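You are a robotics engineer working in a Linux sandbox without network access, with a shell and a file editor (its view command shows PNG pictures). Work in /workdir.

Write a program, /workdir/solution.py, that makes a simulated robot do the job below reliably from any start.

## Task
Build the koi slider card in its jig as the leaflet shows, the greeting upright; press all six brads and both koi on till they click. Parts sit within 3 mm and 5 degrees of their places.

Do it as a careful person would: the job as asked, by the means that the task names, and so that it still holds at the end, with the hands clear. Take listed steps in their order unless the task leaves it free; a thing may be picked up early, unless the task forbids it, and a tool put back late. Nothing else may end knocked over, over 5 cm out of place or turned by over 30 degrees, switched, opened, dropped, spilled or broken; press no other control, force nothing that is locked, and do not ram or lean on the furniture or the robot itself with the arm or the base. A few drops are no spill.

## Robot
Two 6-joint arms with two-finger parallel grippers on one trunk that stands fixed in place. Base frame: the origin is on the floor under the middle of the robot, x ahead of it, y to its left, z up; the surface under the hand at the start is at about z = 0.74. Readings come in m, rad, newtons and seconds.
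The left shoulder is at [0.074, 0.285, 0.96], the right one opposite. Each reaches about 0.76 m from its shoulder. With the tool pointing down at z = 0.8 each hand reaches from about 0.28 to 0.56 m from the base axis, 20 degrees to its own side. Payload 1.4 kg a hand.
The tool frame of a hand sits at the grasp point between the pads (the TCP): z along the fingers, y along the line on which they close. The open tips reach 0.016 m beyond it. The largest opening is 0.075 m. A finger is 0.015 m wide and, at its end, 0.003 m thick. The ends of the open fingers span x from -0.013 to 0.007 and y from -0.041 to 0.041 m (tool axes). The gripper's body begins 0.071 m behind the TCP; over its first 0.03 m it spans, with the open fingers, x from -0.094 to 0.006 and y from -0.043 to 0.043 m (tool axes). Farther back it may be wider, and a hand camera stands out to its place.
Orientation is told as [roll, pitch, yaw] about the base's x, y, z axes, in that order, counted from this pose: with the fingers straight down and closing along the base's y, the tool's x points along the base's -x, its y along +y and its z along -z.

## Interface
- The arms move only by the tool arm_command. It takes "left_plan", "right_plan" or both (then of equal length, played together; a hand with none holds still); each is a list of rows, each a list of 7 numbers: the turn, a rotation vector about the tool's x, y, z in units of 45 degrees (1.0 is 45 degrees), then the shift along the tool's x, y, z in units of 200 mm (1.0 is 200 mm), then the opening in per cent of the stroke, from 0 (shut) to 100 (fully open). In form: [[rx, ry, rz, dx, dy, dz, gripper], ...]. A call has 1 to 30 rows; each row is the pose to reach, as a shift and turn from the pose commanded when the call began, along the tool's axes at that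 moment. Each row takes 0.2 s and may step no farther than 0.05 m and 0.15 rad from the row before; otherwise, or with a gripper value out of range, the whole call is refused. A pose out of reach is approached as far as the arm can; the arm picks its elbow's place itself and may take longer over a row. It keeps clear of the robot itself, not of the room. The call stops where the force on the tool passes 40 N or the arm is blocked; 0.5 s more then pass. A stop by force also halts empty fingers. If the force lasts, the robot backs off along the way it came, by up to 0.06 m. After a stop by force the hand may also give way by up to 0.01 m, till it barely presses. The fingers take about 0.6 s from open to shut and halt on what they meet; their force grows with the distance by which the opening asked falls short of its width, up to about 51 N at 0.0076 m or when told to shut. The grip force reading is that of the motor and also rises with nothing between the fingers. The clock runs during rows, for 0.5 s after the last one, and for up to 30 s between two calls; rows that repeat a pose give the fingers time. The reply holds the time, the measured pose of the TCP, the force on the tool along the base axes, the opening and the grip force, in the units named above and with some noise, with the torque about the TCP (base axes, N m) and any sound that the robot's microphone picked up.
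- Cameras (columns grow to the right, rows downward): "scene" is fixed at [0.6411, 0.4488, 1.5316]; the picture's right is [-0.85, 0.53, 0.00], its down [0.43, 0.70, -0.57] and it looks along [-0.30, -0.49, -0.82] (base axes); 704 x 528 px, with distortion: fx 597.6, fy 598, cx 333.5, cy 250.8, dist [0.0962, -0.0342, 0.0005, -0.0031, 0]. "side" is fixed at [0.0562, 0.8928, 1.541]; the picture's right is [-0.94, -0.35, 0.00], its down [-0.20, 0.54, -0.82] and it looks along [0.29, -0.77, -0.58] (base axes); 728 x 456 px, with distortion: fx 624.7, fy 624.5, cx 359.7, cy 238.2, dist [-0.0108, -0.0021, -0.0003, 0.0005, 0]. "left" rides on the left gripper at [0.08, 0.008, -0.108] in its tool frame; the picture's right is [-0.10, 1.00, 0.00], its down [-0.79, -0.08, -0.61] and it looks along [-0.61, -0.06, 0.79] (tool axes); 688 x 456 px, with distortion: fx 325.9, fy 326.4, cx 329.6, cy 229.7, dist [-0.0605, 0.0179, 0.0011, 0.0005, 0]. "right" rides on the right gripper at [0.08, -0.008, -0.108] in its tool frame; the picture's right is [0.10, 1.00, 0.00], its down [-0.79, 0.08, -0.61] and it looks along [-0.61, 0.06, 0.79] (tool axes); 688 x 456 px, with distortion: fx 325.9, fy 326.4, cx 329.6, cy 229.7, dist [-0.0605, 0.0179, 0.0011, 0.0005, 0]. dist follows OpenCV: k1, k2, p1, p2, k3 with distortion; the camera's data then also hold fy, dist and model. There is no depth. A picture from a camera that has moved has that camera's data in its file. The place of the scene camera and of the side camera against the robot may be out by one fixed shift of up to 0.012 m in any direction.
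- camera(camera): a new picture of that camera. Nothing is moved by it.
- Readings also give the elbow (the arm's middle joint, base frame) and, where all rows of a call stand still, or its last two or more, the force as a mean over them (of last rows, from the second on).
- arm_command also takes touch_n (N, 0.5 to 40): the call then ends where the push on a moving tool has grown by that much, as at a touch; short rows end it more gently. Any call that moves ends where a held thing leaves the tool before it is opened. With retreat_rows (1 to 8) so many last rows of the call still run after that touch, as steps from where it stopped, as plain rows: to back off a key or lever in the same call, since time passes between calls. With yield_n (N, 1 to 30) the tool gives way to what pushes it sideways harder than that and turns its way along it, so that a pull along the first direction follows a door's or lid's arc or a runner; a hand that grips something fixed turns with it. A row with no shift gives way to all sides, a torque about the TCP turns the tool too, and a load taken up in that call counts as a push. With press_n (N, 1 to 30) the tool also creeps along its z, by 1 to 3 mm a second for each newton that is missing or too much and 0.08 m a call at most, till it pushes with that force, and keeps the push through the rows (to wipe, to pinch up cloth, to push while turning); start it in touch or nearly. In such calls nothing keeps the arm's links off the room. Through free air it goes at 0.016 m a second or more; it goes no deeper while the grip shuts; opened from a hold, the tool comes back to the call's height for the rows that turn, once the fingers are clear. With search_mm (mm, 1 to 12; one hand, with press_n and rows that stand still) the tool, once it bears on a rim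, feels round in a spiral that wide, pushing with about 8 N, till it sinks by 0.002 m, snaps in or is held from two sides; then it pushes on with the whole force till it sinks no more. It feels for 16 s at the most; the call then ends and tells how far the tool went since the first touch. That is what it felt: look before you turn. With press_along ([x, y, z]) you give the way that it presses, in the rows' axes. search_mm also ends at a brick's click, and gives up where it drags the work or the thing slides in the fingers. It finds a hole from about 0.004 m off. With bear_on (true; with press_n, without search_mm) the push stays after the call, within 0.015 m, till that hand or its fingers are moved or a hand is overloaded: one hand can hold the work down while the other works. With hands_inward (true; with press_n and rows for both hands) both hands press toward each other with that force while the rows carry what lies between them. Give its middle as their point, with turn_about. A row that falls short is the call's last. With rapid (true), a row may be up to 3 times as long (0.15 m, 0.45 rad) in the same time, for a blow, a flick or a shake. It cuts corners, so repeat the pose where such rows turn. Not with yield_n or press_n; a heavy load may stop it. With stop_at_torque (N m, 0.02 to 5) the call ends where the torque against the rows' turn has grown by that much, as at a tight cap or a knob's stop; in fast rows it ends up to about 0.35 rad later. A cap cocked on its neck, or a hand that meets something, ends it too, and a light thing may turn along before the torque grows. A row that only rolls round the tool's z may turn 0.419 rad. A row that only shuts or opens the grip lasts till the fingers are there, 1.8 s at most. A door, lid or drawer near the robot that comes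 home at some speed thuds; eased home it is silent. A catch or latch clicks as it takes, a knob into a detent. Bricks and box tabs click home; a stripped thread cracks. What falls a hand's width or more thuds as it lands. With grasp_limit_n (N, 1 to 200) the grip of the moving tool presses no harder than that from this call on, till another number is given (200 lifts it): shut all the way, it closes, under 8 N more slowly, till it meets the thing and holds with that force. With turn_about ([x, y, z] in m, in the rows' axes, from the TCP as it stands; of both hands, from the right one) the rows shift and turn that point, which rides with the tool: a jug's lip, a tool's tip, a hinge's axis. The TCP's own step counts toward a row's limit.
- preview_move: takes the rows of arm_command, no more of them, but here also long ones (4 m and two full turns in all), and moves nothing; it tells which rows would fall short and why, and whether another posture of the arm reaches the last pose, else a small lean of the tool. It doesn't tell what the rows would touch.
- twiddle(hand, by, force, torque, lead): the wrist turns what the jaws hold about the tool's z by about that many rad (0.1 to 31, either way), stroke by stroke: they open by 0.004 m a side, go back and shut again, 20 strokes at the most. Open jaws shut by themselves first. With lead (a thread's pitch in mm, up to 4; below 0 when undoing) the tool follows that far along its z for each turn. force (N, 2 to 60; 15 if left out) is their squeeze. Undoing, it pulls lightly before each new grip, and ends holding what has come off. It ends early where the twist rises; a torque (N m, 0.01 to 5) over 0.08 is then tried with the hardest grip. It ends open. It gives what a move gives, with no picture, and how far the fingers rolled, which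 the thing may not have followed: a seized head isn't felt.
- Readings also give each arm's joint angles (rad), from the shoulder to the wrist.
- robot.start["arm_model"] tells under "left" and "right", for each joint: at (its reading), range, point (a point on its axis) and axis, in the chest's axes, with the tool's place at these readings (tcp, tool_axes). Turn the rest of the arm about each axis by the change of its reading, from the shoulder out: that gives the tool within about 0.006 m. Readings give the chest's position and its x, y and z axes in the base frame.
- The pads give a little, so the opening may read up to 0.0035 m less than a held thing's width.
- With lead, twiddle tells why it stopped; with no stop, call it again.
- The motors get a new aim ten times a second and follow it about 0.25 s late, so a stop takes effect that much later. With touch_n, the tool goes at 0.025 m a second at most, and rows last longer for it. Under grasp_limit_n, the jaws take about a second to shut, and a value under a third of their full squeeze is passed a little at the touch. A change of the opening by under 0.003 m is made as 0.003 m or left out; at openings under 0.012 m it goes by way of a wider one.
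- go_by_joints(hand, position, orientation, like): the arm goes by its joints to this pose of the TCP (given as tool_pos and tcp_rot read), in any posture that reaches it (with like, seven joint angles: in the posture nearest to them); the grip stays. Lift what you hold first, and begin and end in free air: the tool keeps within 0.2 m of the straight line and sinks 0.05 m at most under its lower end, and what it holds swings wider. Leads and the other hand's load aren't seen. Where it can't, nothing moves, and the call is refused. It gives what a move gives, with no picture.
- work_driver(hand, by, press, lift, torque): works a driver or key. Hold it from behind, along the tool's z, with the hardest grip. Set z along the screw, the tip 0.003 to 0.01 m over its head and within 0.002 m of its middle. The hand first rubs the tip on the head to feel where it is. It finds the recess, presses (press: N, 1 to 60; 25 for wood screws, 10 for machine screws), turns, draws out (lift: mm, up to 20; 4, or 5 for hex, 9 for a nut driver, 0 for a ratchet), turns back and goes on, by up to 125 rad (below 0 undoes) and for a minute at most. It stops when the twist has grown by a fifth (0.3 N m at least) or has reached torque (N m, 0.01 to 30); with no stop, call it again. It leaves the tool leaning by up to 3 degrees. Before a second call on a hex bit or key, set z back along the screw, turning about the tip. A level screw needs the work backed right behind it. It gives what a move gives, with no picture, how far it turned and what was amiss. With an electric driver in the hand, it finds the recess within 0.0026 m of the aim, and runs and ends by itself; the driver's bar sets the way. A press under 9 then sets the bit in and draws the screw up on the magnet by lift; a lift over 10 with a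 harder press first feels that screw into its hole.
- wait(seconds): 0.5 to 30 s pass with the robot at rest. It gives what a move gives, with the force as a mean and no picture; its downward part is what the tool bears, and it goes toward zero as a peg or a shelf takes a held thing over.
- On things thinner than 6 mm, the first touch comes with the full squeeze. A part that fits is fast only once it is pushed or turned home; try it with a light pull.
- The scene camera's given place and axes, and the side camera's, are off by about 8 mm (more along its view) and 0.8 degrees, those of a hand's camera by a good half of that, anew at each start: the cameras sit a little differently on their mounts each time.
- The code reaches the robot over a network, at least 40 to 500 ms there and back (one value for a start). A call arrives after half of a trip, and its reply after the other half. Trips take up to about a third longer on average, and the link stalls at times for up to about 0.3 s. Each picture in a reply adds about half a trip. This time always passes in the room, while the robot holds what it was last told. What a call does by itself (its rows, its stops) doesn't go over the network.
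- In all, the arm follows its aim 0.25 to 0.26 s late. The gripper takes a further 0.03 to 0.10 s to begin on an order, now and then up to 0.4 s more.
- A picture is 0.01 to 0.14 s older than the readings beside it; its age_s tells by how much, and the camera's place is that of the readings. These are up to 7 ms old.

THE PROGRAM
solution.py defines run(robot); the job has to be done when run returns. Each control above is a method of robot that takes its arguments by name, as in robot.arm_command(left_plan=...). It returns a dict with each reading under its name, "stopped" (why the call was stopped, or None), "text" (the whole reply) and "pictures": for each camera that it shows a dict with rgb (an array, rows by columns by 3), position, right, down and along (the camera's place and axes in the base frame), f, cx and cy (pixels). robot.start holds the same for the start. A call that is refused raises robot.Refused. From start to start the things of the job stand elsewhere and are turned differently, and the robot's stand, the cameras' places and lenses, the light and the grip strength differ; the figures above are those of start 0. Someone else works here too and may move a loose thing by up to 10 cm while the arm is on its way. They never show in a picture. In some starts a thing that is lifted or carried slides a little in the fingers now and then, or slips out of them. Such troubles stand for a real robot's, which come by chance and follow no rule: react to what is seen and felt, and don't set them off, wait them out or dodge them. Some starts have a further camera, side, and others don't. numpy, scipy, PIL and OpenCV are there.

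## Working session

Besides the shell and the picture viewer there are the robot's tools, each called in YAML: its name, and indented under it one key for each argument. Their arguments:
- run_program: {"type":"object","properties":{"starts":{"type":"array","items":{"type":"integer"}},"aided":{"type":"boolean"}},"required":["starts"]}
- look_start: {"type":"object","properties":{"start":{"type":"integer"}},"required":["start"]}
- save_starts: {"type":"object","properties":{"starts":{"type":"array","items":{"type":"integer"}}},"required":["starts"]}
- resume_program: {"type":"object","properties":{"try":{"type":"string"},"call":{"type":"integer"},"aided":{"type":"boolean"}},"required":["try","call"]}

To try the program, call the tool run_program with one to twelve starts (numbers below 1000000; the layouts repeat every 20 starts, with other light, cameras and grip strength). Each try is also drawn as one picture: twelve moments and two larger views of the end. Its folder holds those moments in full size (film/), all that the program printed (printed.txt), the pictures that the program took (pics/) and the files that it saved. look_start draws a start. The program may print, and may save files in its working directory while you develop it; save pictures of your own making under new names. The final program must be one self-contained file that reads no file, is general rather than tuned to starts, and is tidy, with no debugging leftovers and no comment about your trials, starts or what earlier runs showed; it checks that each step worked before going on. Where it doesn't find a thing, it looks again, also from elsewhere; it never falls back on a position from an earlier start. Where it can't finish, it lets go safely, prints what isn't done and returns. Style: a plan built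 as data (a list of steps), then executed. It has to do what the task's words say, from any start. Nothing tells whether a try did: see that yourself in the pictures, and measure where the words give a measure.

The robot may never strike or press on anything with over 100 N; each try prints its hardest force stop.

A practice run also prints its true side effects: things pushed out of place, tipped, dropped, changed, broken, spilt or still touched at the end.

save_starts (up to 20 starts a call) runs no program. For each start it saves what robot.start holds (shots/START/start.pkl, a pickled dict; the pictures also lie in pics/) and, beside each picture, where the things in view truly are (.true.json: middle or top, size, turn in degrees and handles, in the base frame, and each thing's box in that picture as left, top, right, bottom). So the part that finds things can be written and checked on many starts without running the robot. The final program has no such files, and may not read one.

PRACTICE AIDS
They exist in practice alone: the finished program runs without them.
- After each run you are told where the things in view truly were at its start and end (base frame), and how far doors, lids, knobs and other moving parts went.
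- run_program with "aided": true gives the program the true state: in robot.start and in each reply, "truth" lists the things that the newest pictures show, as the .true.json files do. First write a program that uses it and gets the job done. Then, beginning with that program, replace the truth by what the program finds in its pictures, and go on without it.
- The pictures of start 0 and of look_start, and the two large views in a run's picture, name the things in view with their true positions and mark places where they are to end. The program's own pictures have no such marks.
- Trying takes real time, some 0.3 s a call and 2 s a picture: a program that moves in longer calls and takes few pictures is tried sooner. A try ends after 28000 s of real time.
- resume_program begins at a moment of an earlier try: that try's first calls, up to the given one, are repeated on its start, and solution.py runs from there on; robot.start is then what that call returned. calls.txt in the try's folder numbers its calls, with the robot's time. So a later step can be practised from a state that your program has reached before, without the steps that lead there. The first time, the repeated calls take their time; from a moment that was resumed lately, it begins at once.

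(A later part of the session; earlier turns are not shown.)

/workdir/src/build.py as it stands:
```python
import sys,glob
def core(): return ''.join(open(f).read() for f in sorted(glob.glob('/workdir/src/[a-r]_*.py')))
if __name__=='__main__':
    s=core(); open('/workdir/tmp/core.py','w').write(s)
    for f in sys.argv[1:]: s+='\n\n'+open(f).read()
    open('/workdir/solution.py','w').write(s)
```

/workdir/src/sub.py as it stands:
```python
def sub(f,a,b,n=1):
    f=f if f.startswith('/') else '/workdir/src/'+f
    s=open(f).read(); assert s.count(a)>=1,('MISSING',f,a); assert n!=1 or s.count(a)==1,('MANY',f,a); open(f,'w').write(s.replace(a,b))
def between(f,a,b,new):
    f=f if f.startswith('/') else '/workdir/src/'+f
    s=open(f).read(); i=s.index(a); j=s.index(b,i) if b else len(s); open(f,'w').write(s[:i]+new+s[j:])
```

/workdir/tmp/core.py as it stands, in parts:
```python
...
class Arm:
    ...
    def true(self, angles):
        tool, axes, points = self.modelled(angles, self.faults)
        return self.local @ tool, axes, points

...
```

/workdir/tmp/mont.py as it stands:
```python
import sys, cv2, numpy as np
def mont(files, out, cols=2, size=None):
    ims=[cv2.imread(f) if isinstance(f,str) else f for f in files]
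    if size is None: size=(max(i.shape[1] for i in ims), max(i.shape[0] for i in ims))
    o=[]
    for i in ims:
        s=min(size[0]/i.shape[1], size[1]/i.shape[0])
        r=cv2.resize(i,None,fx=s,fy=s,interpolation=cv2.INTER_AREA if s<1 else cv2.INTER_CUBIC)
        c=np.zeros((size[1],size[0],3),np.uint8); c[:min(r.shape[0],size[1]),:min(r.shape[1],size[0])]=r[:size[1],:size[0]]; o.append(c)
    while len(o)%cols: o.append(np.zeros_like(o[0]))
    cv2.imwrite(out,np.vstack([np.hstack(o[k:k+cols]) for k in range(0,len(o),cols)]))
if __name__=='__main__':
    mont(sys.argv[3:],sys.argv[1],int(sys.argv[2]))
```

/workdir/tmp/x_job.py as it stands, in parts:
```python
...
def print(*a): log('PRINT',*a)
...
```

```bash
cd /workdir; cat src/f_plan.py src/g_job.py tmp/dev.py tmp/x_job.py
```

```text
# ---------------------------------------------------------------- choosing a grip

CARRY_HEIGHT = 34
GAP_TO_PICK, GAP_TO_LEAVE = 8, 5
TILTS = sorted(itertools.product(np.radians([0, 10, -10, 20, -20, 30, -30, 40]), np.radians([0, 6, -6, 12, -12, 18, -18])),
               key=lambda tilt: abs(tilt[0]) + 3.1 * abs(tilt[1]))


@dataclass
class Move:
    arm: Arm
    part: Thing
    spin: float                  # by which a round part's pose is turned before the hold applies
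    hold: np.ndarray             # the tool's pose in the part's frame
    seat: np.ndarray


def holds(name, lean, roll):
    """The ways to hold a kind of part at this tilt of the tool, each with its cost."""
    kind = KINDS[name]
    sides = np.radians(np.arange(0, 360, 15)) if name == 'lily pad' else (np.pi / 2, -np.pi / 2)
    found = []
    for side, offset, (rank, tip) in itertools.product(sides, kind.offsets, enumerate(kind.tips)):
        pose = tool_pose((0, 0, 0), side, lean, roll)
        ends = put(pose, [[(x, s * kind.width / 2, 16) for x in (-3.7, 5.4)] for s in (-1, 1)])
        corner = ends[:, ends[0, :, 2].argmin()]
        middle = (ends.mean((0, 1)) + corner.mean(0) * abs(lean)) / (1 + abs(lean))
        found.append((moved(pose, (-middle[0], offset - middle[1], tip - corner[:, 2].max())), abs(offset) / 100 + rank))
    return map(np.array, zip(*found))


def aloft(tools, points, height=CARRY_HEIGHT):
    """The tool poses lifted till these points, in the tool's frame, are all that high."""
    tools = np.array(tools)
    tools[..., 2, 3] = height - (tools[..., 2, :3] @ points.T).min(-1)
    return tools


def posture_costs(arm, tools, usable):
    """What it costs the arm to take each of these tool poses and the pose above it."""
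    costs = np.full(len(tools), np.inf)
    if usable.any():
        angles, reached = arm.postures(np.vstack([tools[usable], aloft(tools[usable], hand_points(STROKE), 40)]))
        slack = np.minimum(angles - arm.limits[:, 0], arm.limits[:, 1] - angles).min(1)
        cost = np.where(reached, np.clip(0.35 - slack, 0, 1) + 0.05 * np.abs(angles[:, 5]), np.inf)
        costs[usable] = cost.reshape(2, -1).max(0)
    return costs


def choose_move(scene, parts, seats, shunned=()):
    """The most upright grip with which one arm takes one of the parts to one of the seats."""
    name = parts[0].kind
    kind = KINDS[name]
    spins = np.radians(np.arange(0, 180, 15)) if name in ('slider', 'brad') else [0.0]
    if len(spins) > 1:
        spins = np.r_[spins, spins - np.pi]
    spun = np.array([frame(vector=(0, 0, spin)) for spin in spins])
    seats = (np.array(seats)[:, None] @ spun).reshape(-1, 4, 4)
    picking = np.vstack([hand_points(kind.width + more) for more in (0, GAP_TO_PICK)])
    leaving = np.vstack([hand_points(kind.width + more) for more in (0, GAP_TO_LEAVE)])
    around = [[Relief(scene.others(part), margin) for margin in (1, 4)] for part in parts]
    at_seat = Relief([thing for thing in scene.things if thing not in parts], 1)
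    for lean, roll in TILTS:
        ways, way_costs = holds(name, lean, roll)
        tools = (seats[:, None] @ ways).reshape(-1, 4, 4)
        drop = np.clip(0.5 - at_seat.room(tools, leaving), 0, None)
        tools[:, 2, 3] += drop
        options = []
        for arm in scene.arms:
            placing = (posture_costs(arm, tools, drop <= kind.drop) + drop / 10).reshape(len(seats), -1)
            for part, (close, wide) in zip(parts, around):
                if np.isinf(placing).all() or (arm, part, lean, roll) in shunned:
                    continue
                grips = ((part.pose @ spun)[:, None] @ ways).reshape(-1, 4, 4)
                usable = (close.room(grips, picking) > 0.4) & np.tile(np.isfinite(placing.min(0)), len(spins))
                cost = (posture_costs(arm, grips, usable) + 0.6 * (wide.room(grips, picking) < 0.4)).reshape(len(spins), -1)
                cost += placing.min(0) + way_costs + 0.2 * (arm is not scene.working)
                i, j = np.unravel_index(cost.argmin(), cost.shape)
                seat = seats[placing[:, j].argmin()]
                options.append((cost[i, j] + norm(gap(part.pose, seat)[:2]) / 1000, Move(arm, part, spins[i], ways[j], seat)))
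        cost, move = min(options, key=lambda option: option[0], default=(np.inf, None))
        if np.isfinite(cost):
            return move
    return None


# ---------------------------------------------------------------- the job

@dataclass(frozen=True)
class Step:
    kind: str
    where: str
    seat: tuple
    click: bool = False


def pin(row, end, height):
    return ROWS[row], PIN_Y[end], height


PLAN = (
    [Step('strip', f'on the {row} pins', (x, 0, CARD_TOP)) for row, x in ROWS.items()]
    + [Step('slider', f'in the {lane} lane', (x, 0, CARD_TOP)) for lane, x in LANES.items()]
    + [Step(f'{colour} band', f'on the {row} strip', (ROWS[row], 0, 7))
       for colour, row in (('mint', 'far'), ('teal', 'middle'), ('blue', 'near'))]
    + [Step('lily pad', f'on the far {end} pin', pin('far', end, 10)) for end in PIN_Y]
    + [Step('banner', 'on the near pins', (ROWS['near'], 0, 10))]
    + [Step('brad', f'on the {row} {end} pin', pin(row, end, 10 if row == 'middle' else 13), click=True)
       for row in ROWS for end in PIN_Y]
    + [Step('koi', f'on the {lane} slider', (x, 0, 10), click=True) for lane, x in LANES.items()]
)
GRIP_FORCE = 30


class Job(Scene):

    def clear_height(self, tool):
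        points = hand_points(STROKE)
        if self.held:
            points = np.vstack([hand_points(KINDS[self.held.kind].width), put(self.in_hand @ inv(self.held.pose), self.held.corners())])
        return aloft(tool, points)

    def lift(self, arm):
        self.rise(arm, self.clear_height(arm.tool)[2, 3])

    def watch(self, arm):
        view = self.look(arm)
        if view is None:
            raise Trouble('the board is not in sight')
        return view

    def pick(self, move):
        arm, part, kind = move.arm, move.part, KINDS[move.part.kind]
        part.pose = part.pose @ frame(vector=(0, 0, move.spin))
        planned = part.pose
        self.use(arm)
        self.lift(arm)
        arm.opening = STROKE
        arm.travel(self.clear_height(planned @ move.hold))
        part.seen = 0
        self.update(self.watch(arm))
        if part not in self.loose or not part.seen or norm(gap(planned, part.pose) * (1, 1, 1, 0, 0, 60)) > 4:
            raise Trouble(f'the {part.kind} is not where it was')
        arm.opening = kind.width + GAP_TO_PICK + 12
        arm.lower(raised(part.pose @ move.hold, 14), 8, 3)
        before = part.pose
        fit = self.fit_part(self.watch(arm), part, LEVEL, (6, 3, 3))
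        if fit.support < 0.5 or norm(gap(before, part.pose)[:2]) > 3:
            raise Trouble(f'the {part.kind} is not where it was')
        arm.opening = kind.width + GAP_TO_PICK
        arm.lower(part.pose @ move.hold, 4, 1.2)
        arm.grip(0, grasp_limit_n=GRIP_FORCE)
        if abs(arm.width - kind.width + 1) > 4:
            pass
        fit = self.fit_part(self.watch(arm), part, spread(2, 2, 0.3, 0.002, 0.002, 0.03), (6, 3, 3))
        self.held, self.in_hand = part, inv(arm.tool) @ part.pose
        arm.move(raised(arm.tool, 12), pace=4)
        self.lift(arm)

    def check_held(self, arm):
        view, part = self.watch(arm), self.held
        axes = np.kron(np.eye(2), arm.tool[:3, :3])
        fit = self.fit_part(view, part, axes @ spread(1, 0.5, 0.5, 0.01, 0.01, 0.01) @ axes.T, (6, 3, 3))
        self.in_hand = inv(arm.tool) @ part.pose
        return fit

    def place(self, move, step):
        arm, part, kind = move.arm, move.part, KINDS[move.part.kind]

        def goal(height=0.0):
            return raised(move.seat, height) @ inv(self.in_hand)
        entry = {'slider': 7, 'koi': 16}.get(part.kind, PIN_TOP) - move.seat[2, 3]
        arm.travel(self.clear_height(goal()))
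        self.check_held(arm)
        arm.lower(goal(entry + 7), 4, 2)
        self.check_held(arm)
        arm.lower(goal(entry + 2), 2, 0.5)
        leaving = hand_points(kind.width + GAP_TO_LEAVE)
        drop = max(0.5, 0.5 - Relief(self.others(part), 1).room(goal()[None], leaving)[0])
        left = arm.sink(goal(0 if step.click else drop), 5)
        if step.click:
            self.check_held(arm)
            rest = arm.command
            for depth in range(3, 40, 3):
                arm.play([raised(rest, -depth)])
                if 'click' in arm.reply['text']:
                    break
            arm.play([raised(rest, 4)])
        self.check_held(arm)
        arm.grip(kind.width + GAP_TO_LEAVE)
        self.held = None
        self.loose.remove(part)
        self.built.append(part)
        part.pose = move.seat
        self.lift(arm)
        arm.grip(STROKE)
        self.built.remove(part)
        self.loose.append(part)
        view = self.watch(arm)
        fit = self.fit_part(view, part, spread(1, 1, 2, 0.02, 0.02, 0.02), (6, 3, 3))
        self.loose.remove(part)
        self.built.append(part)

    def do(self, step):
        for _ in range(3):
            parts = [part for part in self.loose if part.kind == step.kind]
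            if not parts:
                self.survey()
                continue
            move = choose_move(self, parts, [frame(step.seat)])
            if move is None:
                return False
            try:
                self.pick(move)
                self.place(move, step)
                return True
            except Trouble as trouble:
                print(trouble)
        return False


def run(robot):
    job = Job(robot)
    job.find_board()
    job.survey()
    for step in PLAN:
        if not job.do(step):
            print('not done:', step)
            break
import pickle, time, os, builtins
np.set_printoptions(precision=2,suppress=True,linewidth=170)
LOG=[]; T0=time.time()
def log(*a):
    LOG.append('%3d '%REC.n+' '.join(str(x) for x in a))
class Recorder:
    def __init__(s,robot):
        s.r=robot; s.start=robot.start; s.Refused=robot.Refused; s.calls=[]; s.n=0; s.truth=robot.start.get('truth')
    def __getattr__(s,name):
        def f(**kw):
            s.n+=1; rep=getattr(s.r,name)(**kw)
            lite=dict(rep)
            if 'pictures' in rep: lite['pictures']={k:{a:b for a,b in v.items() if a!='rgb'} for k,v in rep['pictures'].items()}
            if rep.get('truth'): s.truth=rep['truth']
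            s.calls.append((name,kw,lite))
            extra=[l for l in rep['text'].split('\n') if not l.startswith(('left_','right_','time','chest','left joints','right joints'))]
            if name!='camera' and extra: log('   >>',' | '.join(extra)[:300])
            return rep
        return f
def f6(d): return np.round(np.asarray(d)*([1,1,1,1e3,1e3,1e3] if len(d)==6 else 1),1).tolist()
def p6(T): return np.round(np.r_[T[:3,3],np.degrees(Rotation.from_matrix(T[:3,:3]).as_euler('xyz'))],1).tolist()
_learn=Arm.learn
def learn(self,fit):
    before=self.modelled(self.angles[None],self.faults)[0][0]; b2=self.tool; _learn(self,fit)
    log('cam',self.side,'seen',fit.seen,'sup %.2f'%fit.support,'model err',f6(gap(before,self.tool)),'local err',f6(gap(b2,self.tool)[:3]))
Arm.learn=learn
_run=globals().get('run')
def dev(robot,body):
    global REC
    REC=Recorder(robot)
    try: body(REC)
    except Exception:
        import traceback; log(traceback.format_exc()); print('EXC',traceback.format_exc()[-300:])
    finally:
        log('cpu %.0f real %.0f'%(time.process_time(),time.time()-T0))
        if not type(robot).__name__=='Replay':
            pickle.dump(({k:v for k,v in robot.start.items()},REC.calls),open('rec.pkl','wb')); open('log.txt','w').write('\n'.join(LOG)+'\n')
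OFF=None
def tru(part):
    if not REC.truth: return ''
    global OFF
    if OFF is None:
        c=[t for t in REC.start['truth'] if 'banner' in t['name']] or None
        if c is None: return ''
        OFF=np.array(c[0]['middle'])*1000-(-160,245,11.5)
    key={'strip':'strip','mint band':'mint','teal band':'teal','blue band':'blue'}.get(part.kind,part.kind)
    c=part.corners(); loc=put(inv(part.pose),c); mid=put(part.pose,(loc.min(0)+loc.max(0))/2)
    ts=[t for t in REC.truth if key in t['name']]
    if not ts: return ''
    t=min(ts,key=lambda t:norm(np.array(t['middle'])*1000-OFF-mid)); d=np.array(t['middle'])*1000-OFF-mid
    return '' if norm(d)>30 else 'TRUE-est %s %s'%(f6(d),{k:v for k,v in t.items() if k not in('name','middle','size','box','handles','top')})
def wrap(cls,name,after,before=None):
    f=getattr(cls,name)
    def g(self,*a,**k):
        b=before(self,*a,**k) if before else None
        r=f(self,*a,**k); after(self,r,b,*a,**k); return r
    setattr(cls,name,g)
DEPTH=[0]
def _b(self,*a,**k): DEPTH[0]+=1
def _a(self,r,b,view): DEPTH[0]-=1; log('  update missing',self.missing())
wrap(Scene,'update',_a,_b)
def _a(self,r,b,view,part,doubt,reaches):
    if not DEPTH[0]: log('  fit',part.kind,'seen',r.seen,'sup %.2f'%r.support,p6(part.pose),'moved',f6(gap(b,part.pose)),tru(part))
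wrap(Scene,'fit_part',_a,lambda s,v,p,d,r:p.pose)
wrap(Arm,'lower',lambda s,r,b,g,*a:log('  lower',r,'calls',REC.n-b,'miss',f6(s.miss(g)),'trim',f6(s.trim[:3])),lambda *a:REC.n)
wrap(Arm,'sink',lambda s,r,b,g,*a:log('  sink left %.1f'%r,'calls',REC.n-b,'miss',f6(s.miss(g)),'F',s.reply[s.side+'_force']),lambda *a:REC.n)
wrap(Arm,'grip',lambda s,r,b,o,**k:log('  grip',o,'width %.1f'%s.width,'force',s.reply[s.side+'_grasp_force']))
def _a(s,r,b,poses,**k):
    F=s.reply[s.side+'_force']
    if F[2]>5 or 'click' in s.reply['text']: log('    F',F,'tool',f6(s.tool[:3,3]),'lag',f6(gap(s.command,s.reading)[:3]))
wrap(Arm,'play',_a)
_cm=choose_move
def choose_move(scene,parts,seats,*a,**k):
    t=time.process_time(); m=_cm(scene,parts,seats,*a,**k)
    if m is None: log('=== no move',parts[0].kind)
    else: log('===',m.part.kind,m.arm.side,'at',p6(m.part.pose),'spin %.0f'%np.degrees(m.spin),'hold',p6(m.hold@DOWN),'seat',p6(m.seat),'%.1fs'%(time.process_time()-t))
    return m
_init=Job.__init__
def _i(self,robot):
    global S
    S=self; _init(self,robot)
Job.__init__=_i
def _a(s,r,b):
    for t in s.loose: log('   known',t.kind,p6(t.pose),t.seen,tru(t))
wrap(Scene,'survey',_a)
_print=print
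def print(*a): log('PRINT',*a)
_run=run
def run(robot): dev(robot,_run)
```

```bash
cd /workdir; python3 - <<'E'
import json,glob
d=json.load(open(sorted(glob.glob('shots/0/**/*.true.json',recursive=True))[0]))
print(type(d))
for t in (d if isinstance(d,list) else d['things']): print({k:v for k,v in t.items() if k!='box'})
E
cat tmp/replay.py tmp/ov.py; ls start0/pics shots/0 shots/0/*
```

```text
<class 'dict'>
{'name': 'black spacer strip', 'centre': [0.559, -0.3, 0.761], 'size': [0.17, 0.016, 0.004], 'yaw': -90.0, 'tilt': 0, 'foot_top_z': [0.759, 0.763]}
{'name': 'black spacer strip', 'centre': [0.511, -0.3, 0.761], 'size': [0.17, 0.016, 0.004], 'yaw': -90.0, 'tilt': 0, 'foot_top_z': [0.759, 0.763]}
{'name': 'black spacer strip', 'centre': [0.463, -0.3, 0.761], 'size': [0.17, 0.016, 0.004], 'yaw': -90.0, 'tilt': 0, 'foot_top_z': [0.759, 0.763]}
{'name': 'mint green inked band', 'centre': [0.472, 0.19, 0.76], 'size': [0.178, 0.042, 0.003], 'yaw': -90.0, 'tilt': 0, 'foot_top_z': [0.759, 0.762]}
{'name': 'teal inked band', 'centre': [0.397, 0.19, 0.76], 'size': [0.178, 0.042, 0.003], 'yaw': -90.0, 'tilt': 0, 'foot_top_z': [0.759, 0.762]}
{'name': 'blue inked band', 'centre': [0.547, 0.19, 0.76], 'size': [0.178, 0.042, 0.003], 'yaw': -90.0, 'tilt': 0, 'foot_top_z': [0.759, 0.762]}
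{'name': 'greeting banner', 'centre': [0.327, 0.19, 0.76], 'size': [0.17, 0.02, 0.003], 'yaw': -90.0, 'tilt': 0, 'foot_top_z': [0.759, 0.762]}
{'name': 'lily pad', 'centre': [0.327, -0.245, 0.76], 'size': [0.034, 0.032, 0.003], 'yaw': -90.0, 'tilt': 0, 'foot_top_z': [0.759, 0.762]}
{'name': 'white slider', 'centre': [0.383, -0.036, 0.755], 'size': [0.026, 0.026, 0.013], 'yaw': -130.0, 'tilt': 0, 'foot_top_z': [0.749, 0.762]}
{'name': 'lily pad', 'centre': [0.327, -0.345, 0.76], 'size': [0.034, 0.032, 0.003], 'yaw': -90.0, 'tilt': 0, 'foot_top_z': [0.759, 0.762]}
{'name': 'white slider', 'centre': [0.382, 0.015, 0.755], 'size': [0.026, 0.026, 0.013], 'yaw': 57.0, 'tilt': 0, 'foot_top_z': [0.749, 0.762]}
{'name': 'orange koi', 'centre': [0.397, -0.242, 0.761], 'size': [0.051, 0.023, 0.009], 'yaw': -90.0, 'tilt': 0, 'foot_top_z': [0.757, 0.766]}
{'name': 'orange koi', 'centre': [0.397, -0.342, 0.761], 'size': [0.051, 0.023, 0.009], 'yaw': -90.0, 'tilt': 0, 'foot_top_z': [0.757, 0.766]}
{'name': 'gold brad', 'centre': [0.39, -0.174, 0.754], 'size': [0.014, 0.014, 0.011], 'yaw': -125.0, 'tilt': 0, 'foot_top_z': [0.749, 0.76]}
{'name': 'gold brad', 'centre': [0.598, 0.039, 0.745], 'size': [0.014, 0.014, 0.011], 'yaw': -145.0, 'tilt': 0, 'foot_top_z': [0.74, 0.751]}
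{'name': 'gold brad', 'centre': [0.313, -0.137, 0.754], 'size': [0.014, 0.014, 0.011], 'yaw': -117.0, 'tilt': 0, 'foot_top_z': [0.749, 0.76]}
import glob,pickle,cv2,sys,runpy
class End(BaseException): pass
class Replay:
    class Refused(Exception): pass
    def __init__(s,d,stop=None):
        s.d=d; s.start,s.calls=pickle.load(open(d+'/rec.pkl','rb')); s.i=0; s.files=sorted((f for f in glob.glob(d+'/pics/*.png') if '/000_' not in f),key=lambda f:int(f.split('/')[-1].split('_')[0])); s.stop=stop or len(s.calls)
    def __getattr__(s,name):
        def f(**kw):
            if s.i>=s.stop: raise End
            n,k,rep=s.calls[s.i]; s.i+=1
            if n!=name or set(k)-{'grasp_limit_n'}!=set(kw)-{'grasp_limit_n'}: print('diverged at',s.i,n,name); raise End
            rep=dict(rep)
            if 'pictures' in rep: rep['pictures']={c:dict(v,rgb=cv2.imread(s.files.pop(0))[...,::-1].copy()) for c,v in rep['pictures'].items()}
            return rep
        return f
def replay(d,stop=None,patch=None):
    g={'__name__':'sol'}; import types; m=types.ModuleType('sol'); sys.modules['sol']=m; exec(compile(open('/workdir/solution.py').read(),'solution.py','exec'),m.__dict__)
    if patch: patch(m)
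    try: m.run(Replay(d,stop))
    except End: pass
    return m
if __name__=='__main__':
    m=replay(sys.argv[1],int(sys.argv[2]) if len(sys.argv)>2 else None); print('\n'.join(m.LOG))
from replay import *
import numpy as np
from mont import mont
def overlay(m,v,things,wanted=None,scale=1,crop=None):
    im=v.image.clip(0,255).astype(np.uint8)[...,::-1].copy(); im[v.hidden]=im[v.hidden]*0.6+np.array([50,0,0])
    im=cv2.resize(im,None,fx=scale,fy=scale,interpolation=cv2.INTER_CUBIC)
    pts,nr,ci,co=v.edges(things,things if wanted is None else wanted)
    if len(pts):
        px=v.project(pts); o=v.seek(px,nr,ci,co,3)
        for p,e in zip(px,o):
            x,y=((p+0.5)*scale-0.5).round().astype(int); c=(0,255,0) if abs(e)<1.2 else (0,0,255); im[max(y,0):y+1+(scale>1),max(x,0):x+1+(scale>1)]=c
    if crop is not None:
        c=((v.project(crop[0])+0.5)*scale).astype(int); r=int(crop[1]*scale); im=cv2.copyMakeBorder(im,r,r,r,r,0); c=np.clip(c,0,np.array(im.shape[1::-1])-2*r); im=im[c[1]:c[1]+2*r,c[0]:c[0]+2*r]
    return im
def grab(d,calls,scale=1,crop=None,stop=None):
    """overlay of each look as it stands when the next call is made"""
    out={}
    def patch(m):
        op=m.Arm.picture; state={}
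        def pic(self):
            v=op(self); state['v']=v; state['n']=m.REC.n; return v
        m.Arm.picture=pic
        og=m.Recorder.__getattr__
        def ga(s,name):
            if state.get('n') in calls and state['n'] not in out:
                v=state['v']; im=overlay(m,v,m.S.things,None,scale,crop(m) if crop else None); cv2.putText(im,str(state['n']),(5,20),0,0.7,(0,255,255),2); out[state['n']]=im
            return og(s,name)
        m.Recorder.__getattr__=ga
    m=replay(d,stop or max(calls)+1,patch); return m,[out[c] for c in calls if c in out]
if __name__=='__main__':
    m,ims=grab('../runs/'+sys.argv[1],eval(sys.argv[2])); mont(ims,'m1.png',2)
shots/0/start.pkl

shots/0:
pics
start.pkl

shots/0/pics:
000_left.json
000_left.png
000_left.true.json
000_right.json
000_right.png
000_right.true.json
000_scene.json
000_scene.png
000_scene.true.json
000_side.json
000_side.png
000_side.true.json

start0/pics:
000_left.json
000_left.png
000_right.json
000_right.png
000_scene.json
000_scene.png
000_side.json
000_side.png
```

View /workdir/start0/pics/000_scene.png

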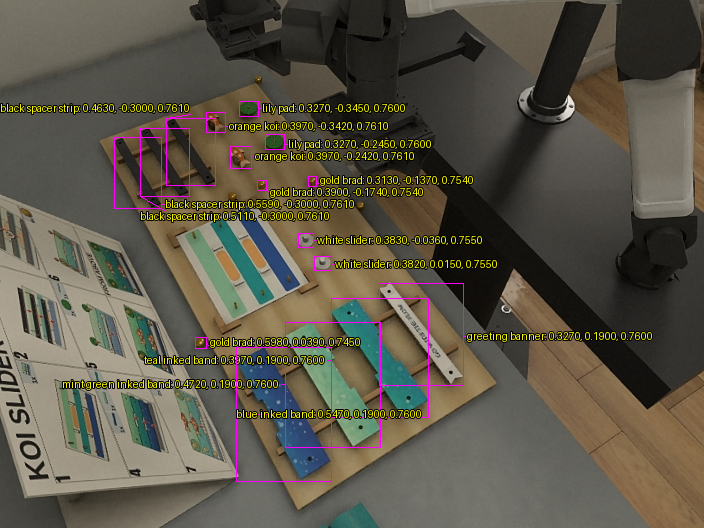

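```bash
cd /workdir/src; python3 - <<'E'
from sub import *
f='../tmp/x_job.py'
s=open(f).read()
s=s.replace("c[0]['middle']","c[0]['centre']").replace("t['middle']","t['centre']").replace("('name','middle','size','box','handles','top')","('name','centre','size','box','handles','top','foot_top_z')")
open(f,'w').write(s)
E
python3 build.py ../tmp/dev.py ../tmp/x_job.py; cd ../tmp; python3 replay.py ../runs/011_start9 | tail -30
```

```text
 38 cam right seen 60 sup 0.93 model err [-2.0, -0.4, 1.1, -0.1, -1.2, 0.4] local err [-2.0, -0.4, 1.1]
 38   update missing ['banner']
 40 cam right seen 143 sup 1.00 model err [-0.1, 0.0, -0.4, -0.9, 1.7, -2.1] local err [-0.1, 0.0, -0.4]
 40   update missing ['banner']
 42 cam right seen 563 sup 0.80 model err [-2.2, -1.3, -0.3, -0.7, -5.1, 1.7] local err [-2.2, -1.3, -0.3]
 42   update missing ['banner']
 44 cam right seen 323 sup 0.79 model err [0.5, -0.4, -0.0, 0.2, -2.2, -2.9] local err [0.5, -0.4, -0.0]
 44   update missing ['banner']
 46 cam right seen 274 sup 0.80 model err [-1.4, 0.1, -0.1, -0.3, 3.8, 4.0] local err [-1.4, 0.1, -0.1]
 46   update missing ['banner']
 46    known mint band [-14.9, 245.0, 10.1, -0.0, -0.0, 0.1] 126 
 46    known teal band [-90.1, 244.7, 10.0, -0.0, 0.0, 0.1] 95 
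 46    known blue band [60.3, 245.1, 10.0, -0.0, -0.0, -0.1] 111 
 46    known brad [-157.5, 30.1, 0.0, 0.0, -0.0, 0.0] 36 
 46    known slider [-100.0, 78.3, -0.1, -0.0, 0.0, -0.0] 56 
 46    known brad [-220.1, 48.2, -9.0, 0.0, 0.0, 0.0] 59 
 46    known brad [-217.6, 127.3, -9.0, 0.0, -0.0, 0.0] 58 
 46    known slider [-116.5, -39.0, -0.1, 0.0, -0.0, 0.0] 62 
 46    known brad [-56.2, -135.9, -0.0, -0.0, -0.0, 0.0] 59 
 46    known strip [-23.4, -244.3, 10.0, 0.0, -0.0, 0.1] 64 
 46    known strip [24.7, -244.3, 10.0, -0.0, -0.0, 0.1] 76 
 46    known strip [72.7, -244.3, 9.9, -0.0, 0.0, 0.2] 70 
 46    known lily pad [-159.1, -189.1, 10.0, -0.0, 0.0, -0.0] 71 
 46    known lily pad [-159.1, -289.0, 9.9, 0.0, 0.0, 0.0] 76 
 46    known koi [-89.6, -289.4, 8.0, 0.0, 0.0, 0.3] 78 
 46    known koi [-89.5, -188.9, 8.0, -0.0, 0.0, 0.5] 94 
 46    known brad [99.2, -135.0, -0.1, -0.0, 0.0, -0.0] 60 
 46    known brad [-206.1, -214.4, 0.0, -0.0, -0.0, 0.0] 60 
 46 === strip left at [-23.4, -244.3, 10.0, 0.0, -0.0, 0.1] spin 0 hold [-0.0, 34.9, 15.6, -0.0, -30.0, -90.0] seat [44.0, 0.0, 3.0, 0.0, 0.0, 0.0] 1.6s
 47 cpu 34 real 33
```

run_program:
  starts: [0]
  aided: true

```text
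start 0: the program ran to its end; ended at 664 s after 550 calls; force stops 0; side effects: none; picture: runs/012_start0/film.png
truly, at the start (base frame, m): black spacer strip middle [0.559, -0.3, 0.761], turned -90.0 degrees; black spacer strip middle [0.511, -0.3, 0.761], turned -90.0 degrees; black spacer strip middle [0.463, -0.3, 0.761], turned -90.0 degrees; mint green inked band middle [0.472, 0.19, 0.76], turned -90.0 degrees; teal inked band middle [0.397, 0.19, 0.76], turned -90.0 degrees; blue inked band middle [0.547, 0.19, 0.76], turned -90.0 degrees; greeting banner middle [0.327, 0.19, 0.76], turned -90.0 degrees; lily pad middle [0.327, -0.245, 0.76], turned -90.0 degrees; white slider middle [0.383, -0.036, 0.755], turned -130.0 degrees; lily pad middle [0.327, -0.345, 0.76], turned -90.0 degrees; white slider middle [0.382, 0.015, 0.755], turned 57.0 degrees; orange koi middle [0.397, -0.242, 0.761], turned -90.0 degrees; orange koi middle [0.397, -0.342, 0.761], turned -90.0 degrees; gold brad middle [0.39, -0.174, 0.754], turned -125.0 degrees; gold brad middle [0.598, 0.039, 0.745], turned -145.0 degrees; gold brad middle [0.313, -0.137, 0.754], turned -117.0 degrees
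truly, at the end (base frame, m): black spacer strip middle [0.443, -0.054, 0.754], turned -90.0 degrees; black spacer strip middle [0.531, -0.055, 0.754], turned -90.0 degrees; black spacer strip middle [0.486, -0.055, 0.754], turned -90.0 degrees; mint green inked band middle [0.53, -0.054, 0.757], turned -90.0 degrees; teal inked band middle [0.486, -0.054, 0.757], turned -90.0 degrees; blue inked band middle [0.443, -0.054, 0.757], turned -90.0 degrees; greeting banner middle [0.443, -0.054, 0.76], turned -90.0 degrees; lily pad middle [0.53, 0.019, 0.76], turned -93.0 degrees; white slider middle [0.509, -0.055, 0.758], turned 110.0 degrees; lily pad middle [0.53, -0.129, 0.76], turned -90.0 degrees; white slider middle [0.464, -0.055, 0.758], turned 11.0 degrees; orange koi middle [0.397, -0.243, 0.761], turned -90.0 degrees; orange koi middle [0.397, -0.343, 0.761], turned -90.0 degrees; gold brad middle [0.39, -0.174, 0.754], turned -125.0 degrees; gold brad middle [0.598, 0.039, 0.745], turned -145.0 degrees; gold brad middle [0.313, -0.137, 0.754], turned -117.0 degrees
```

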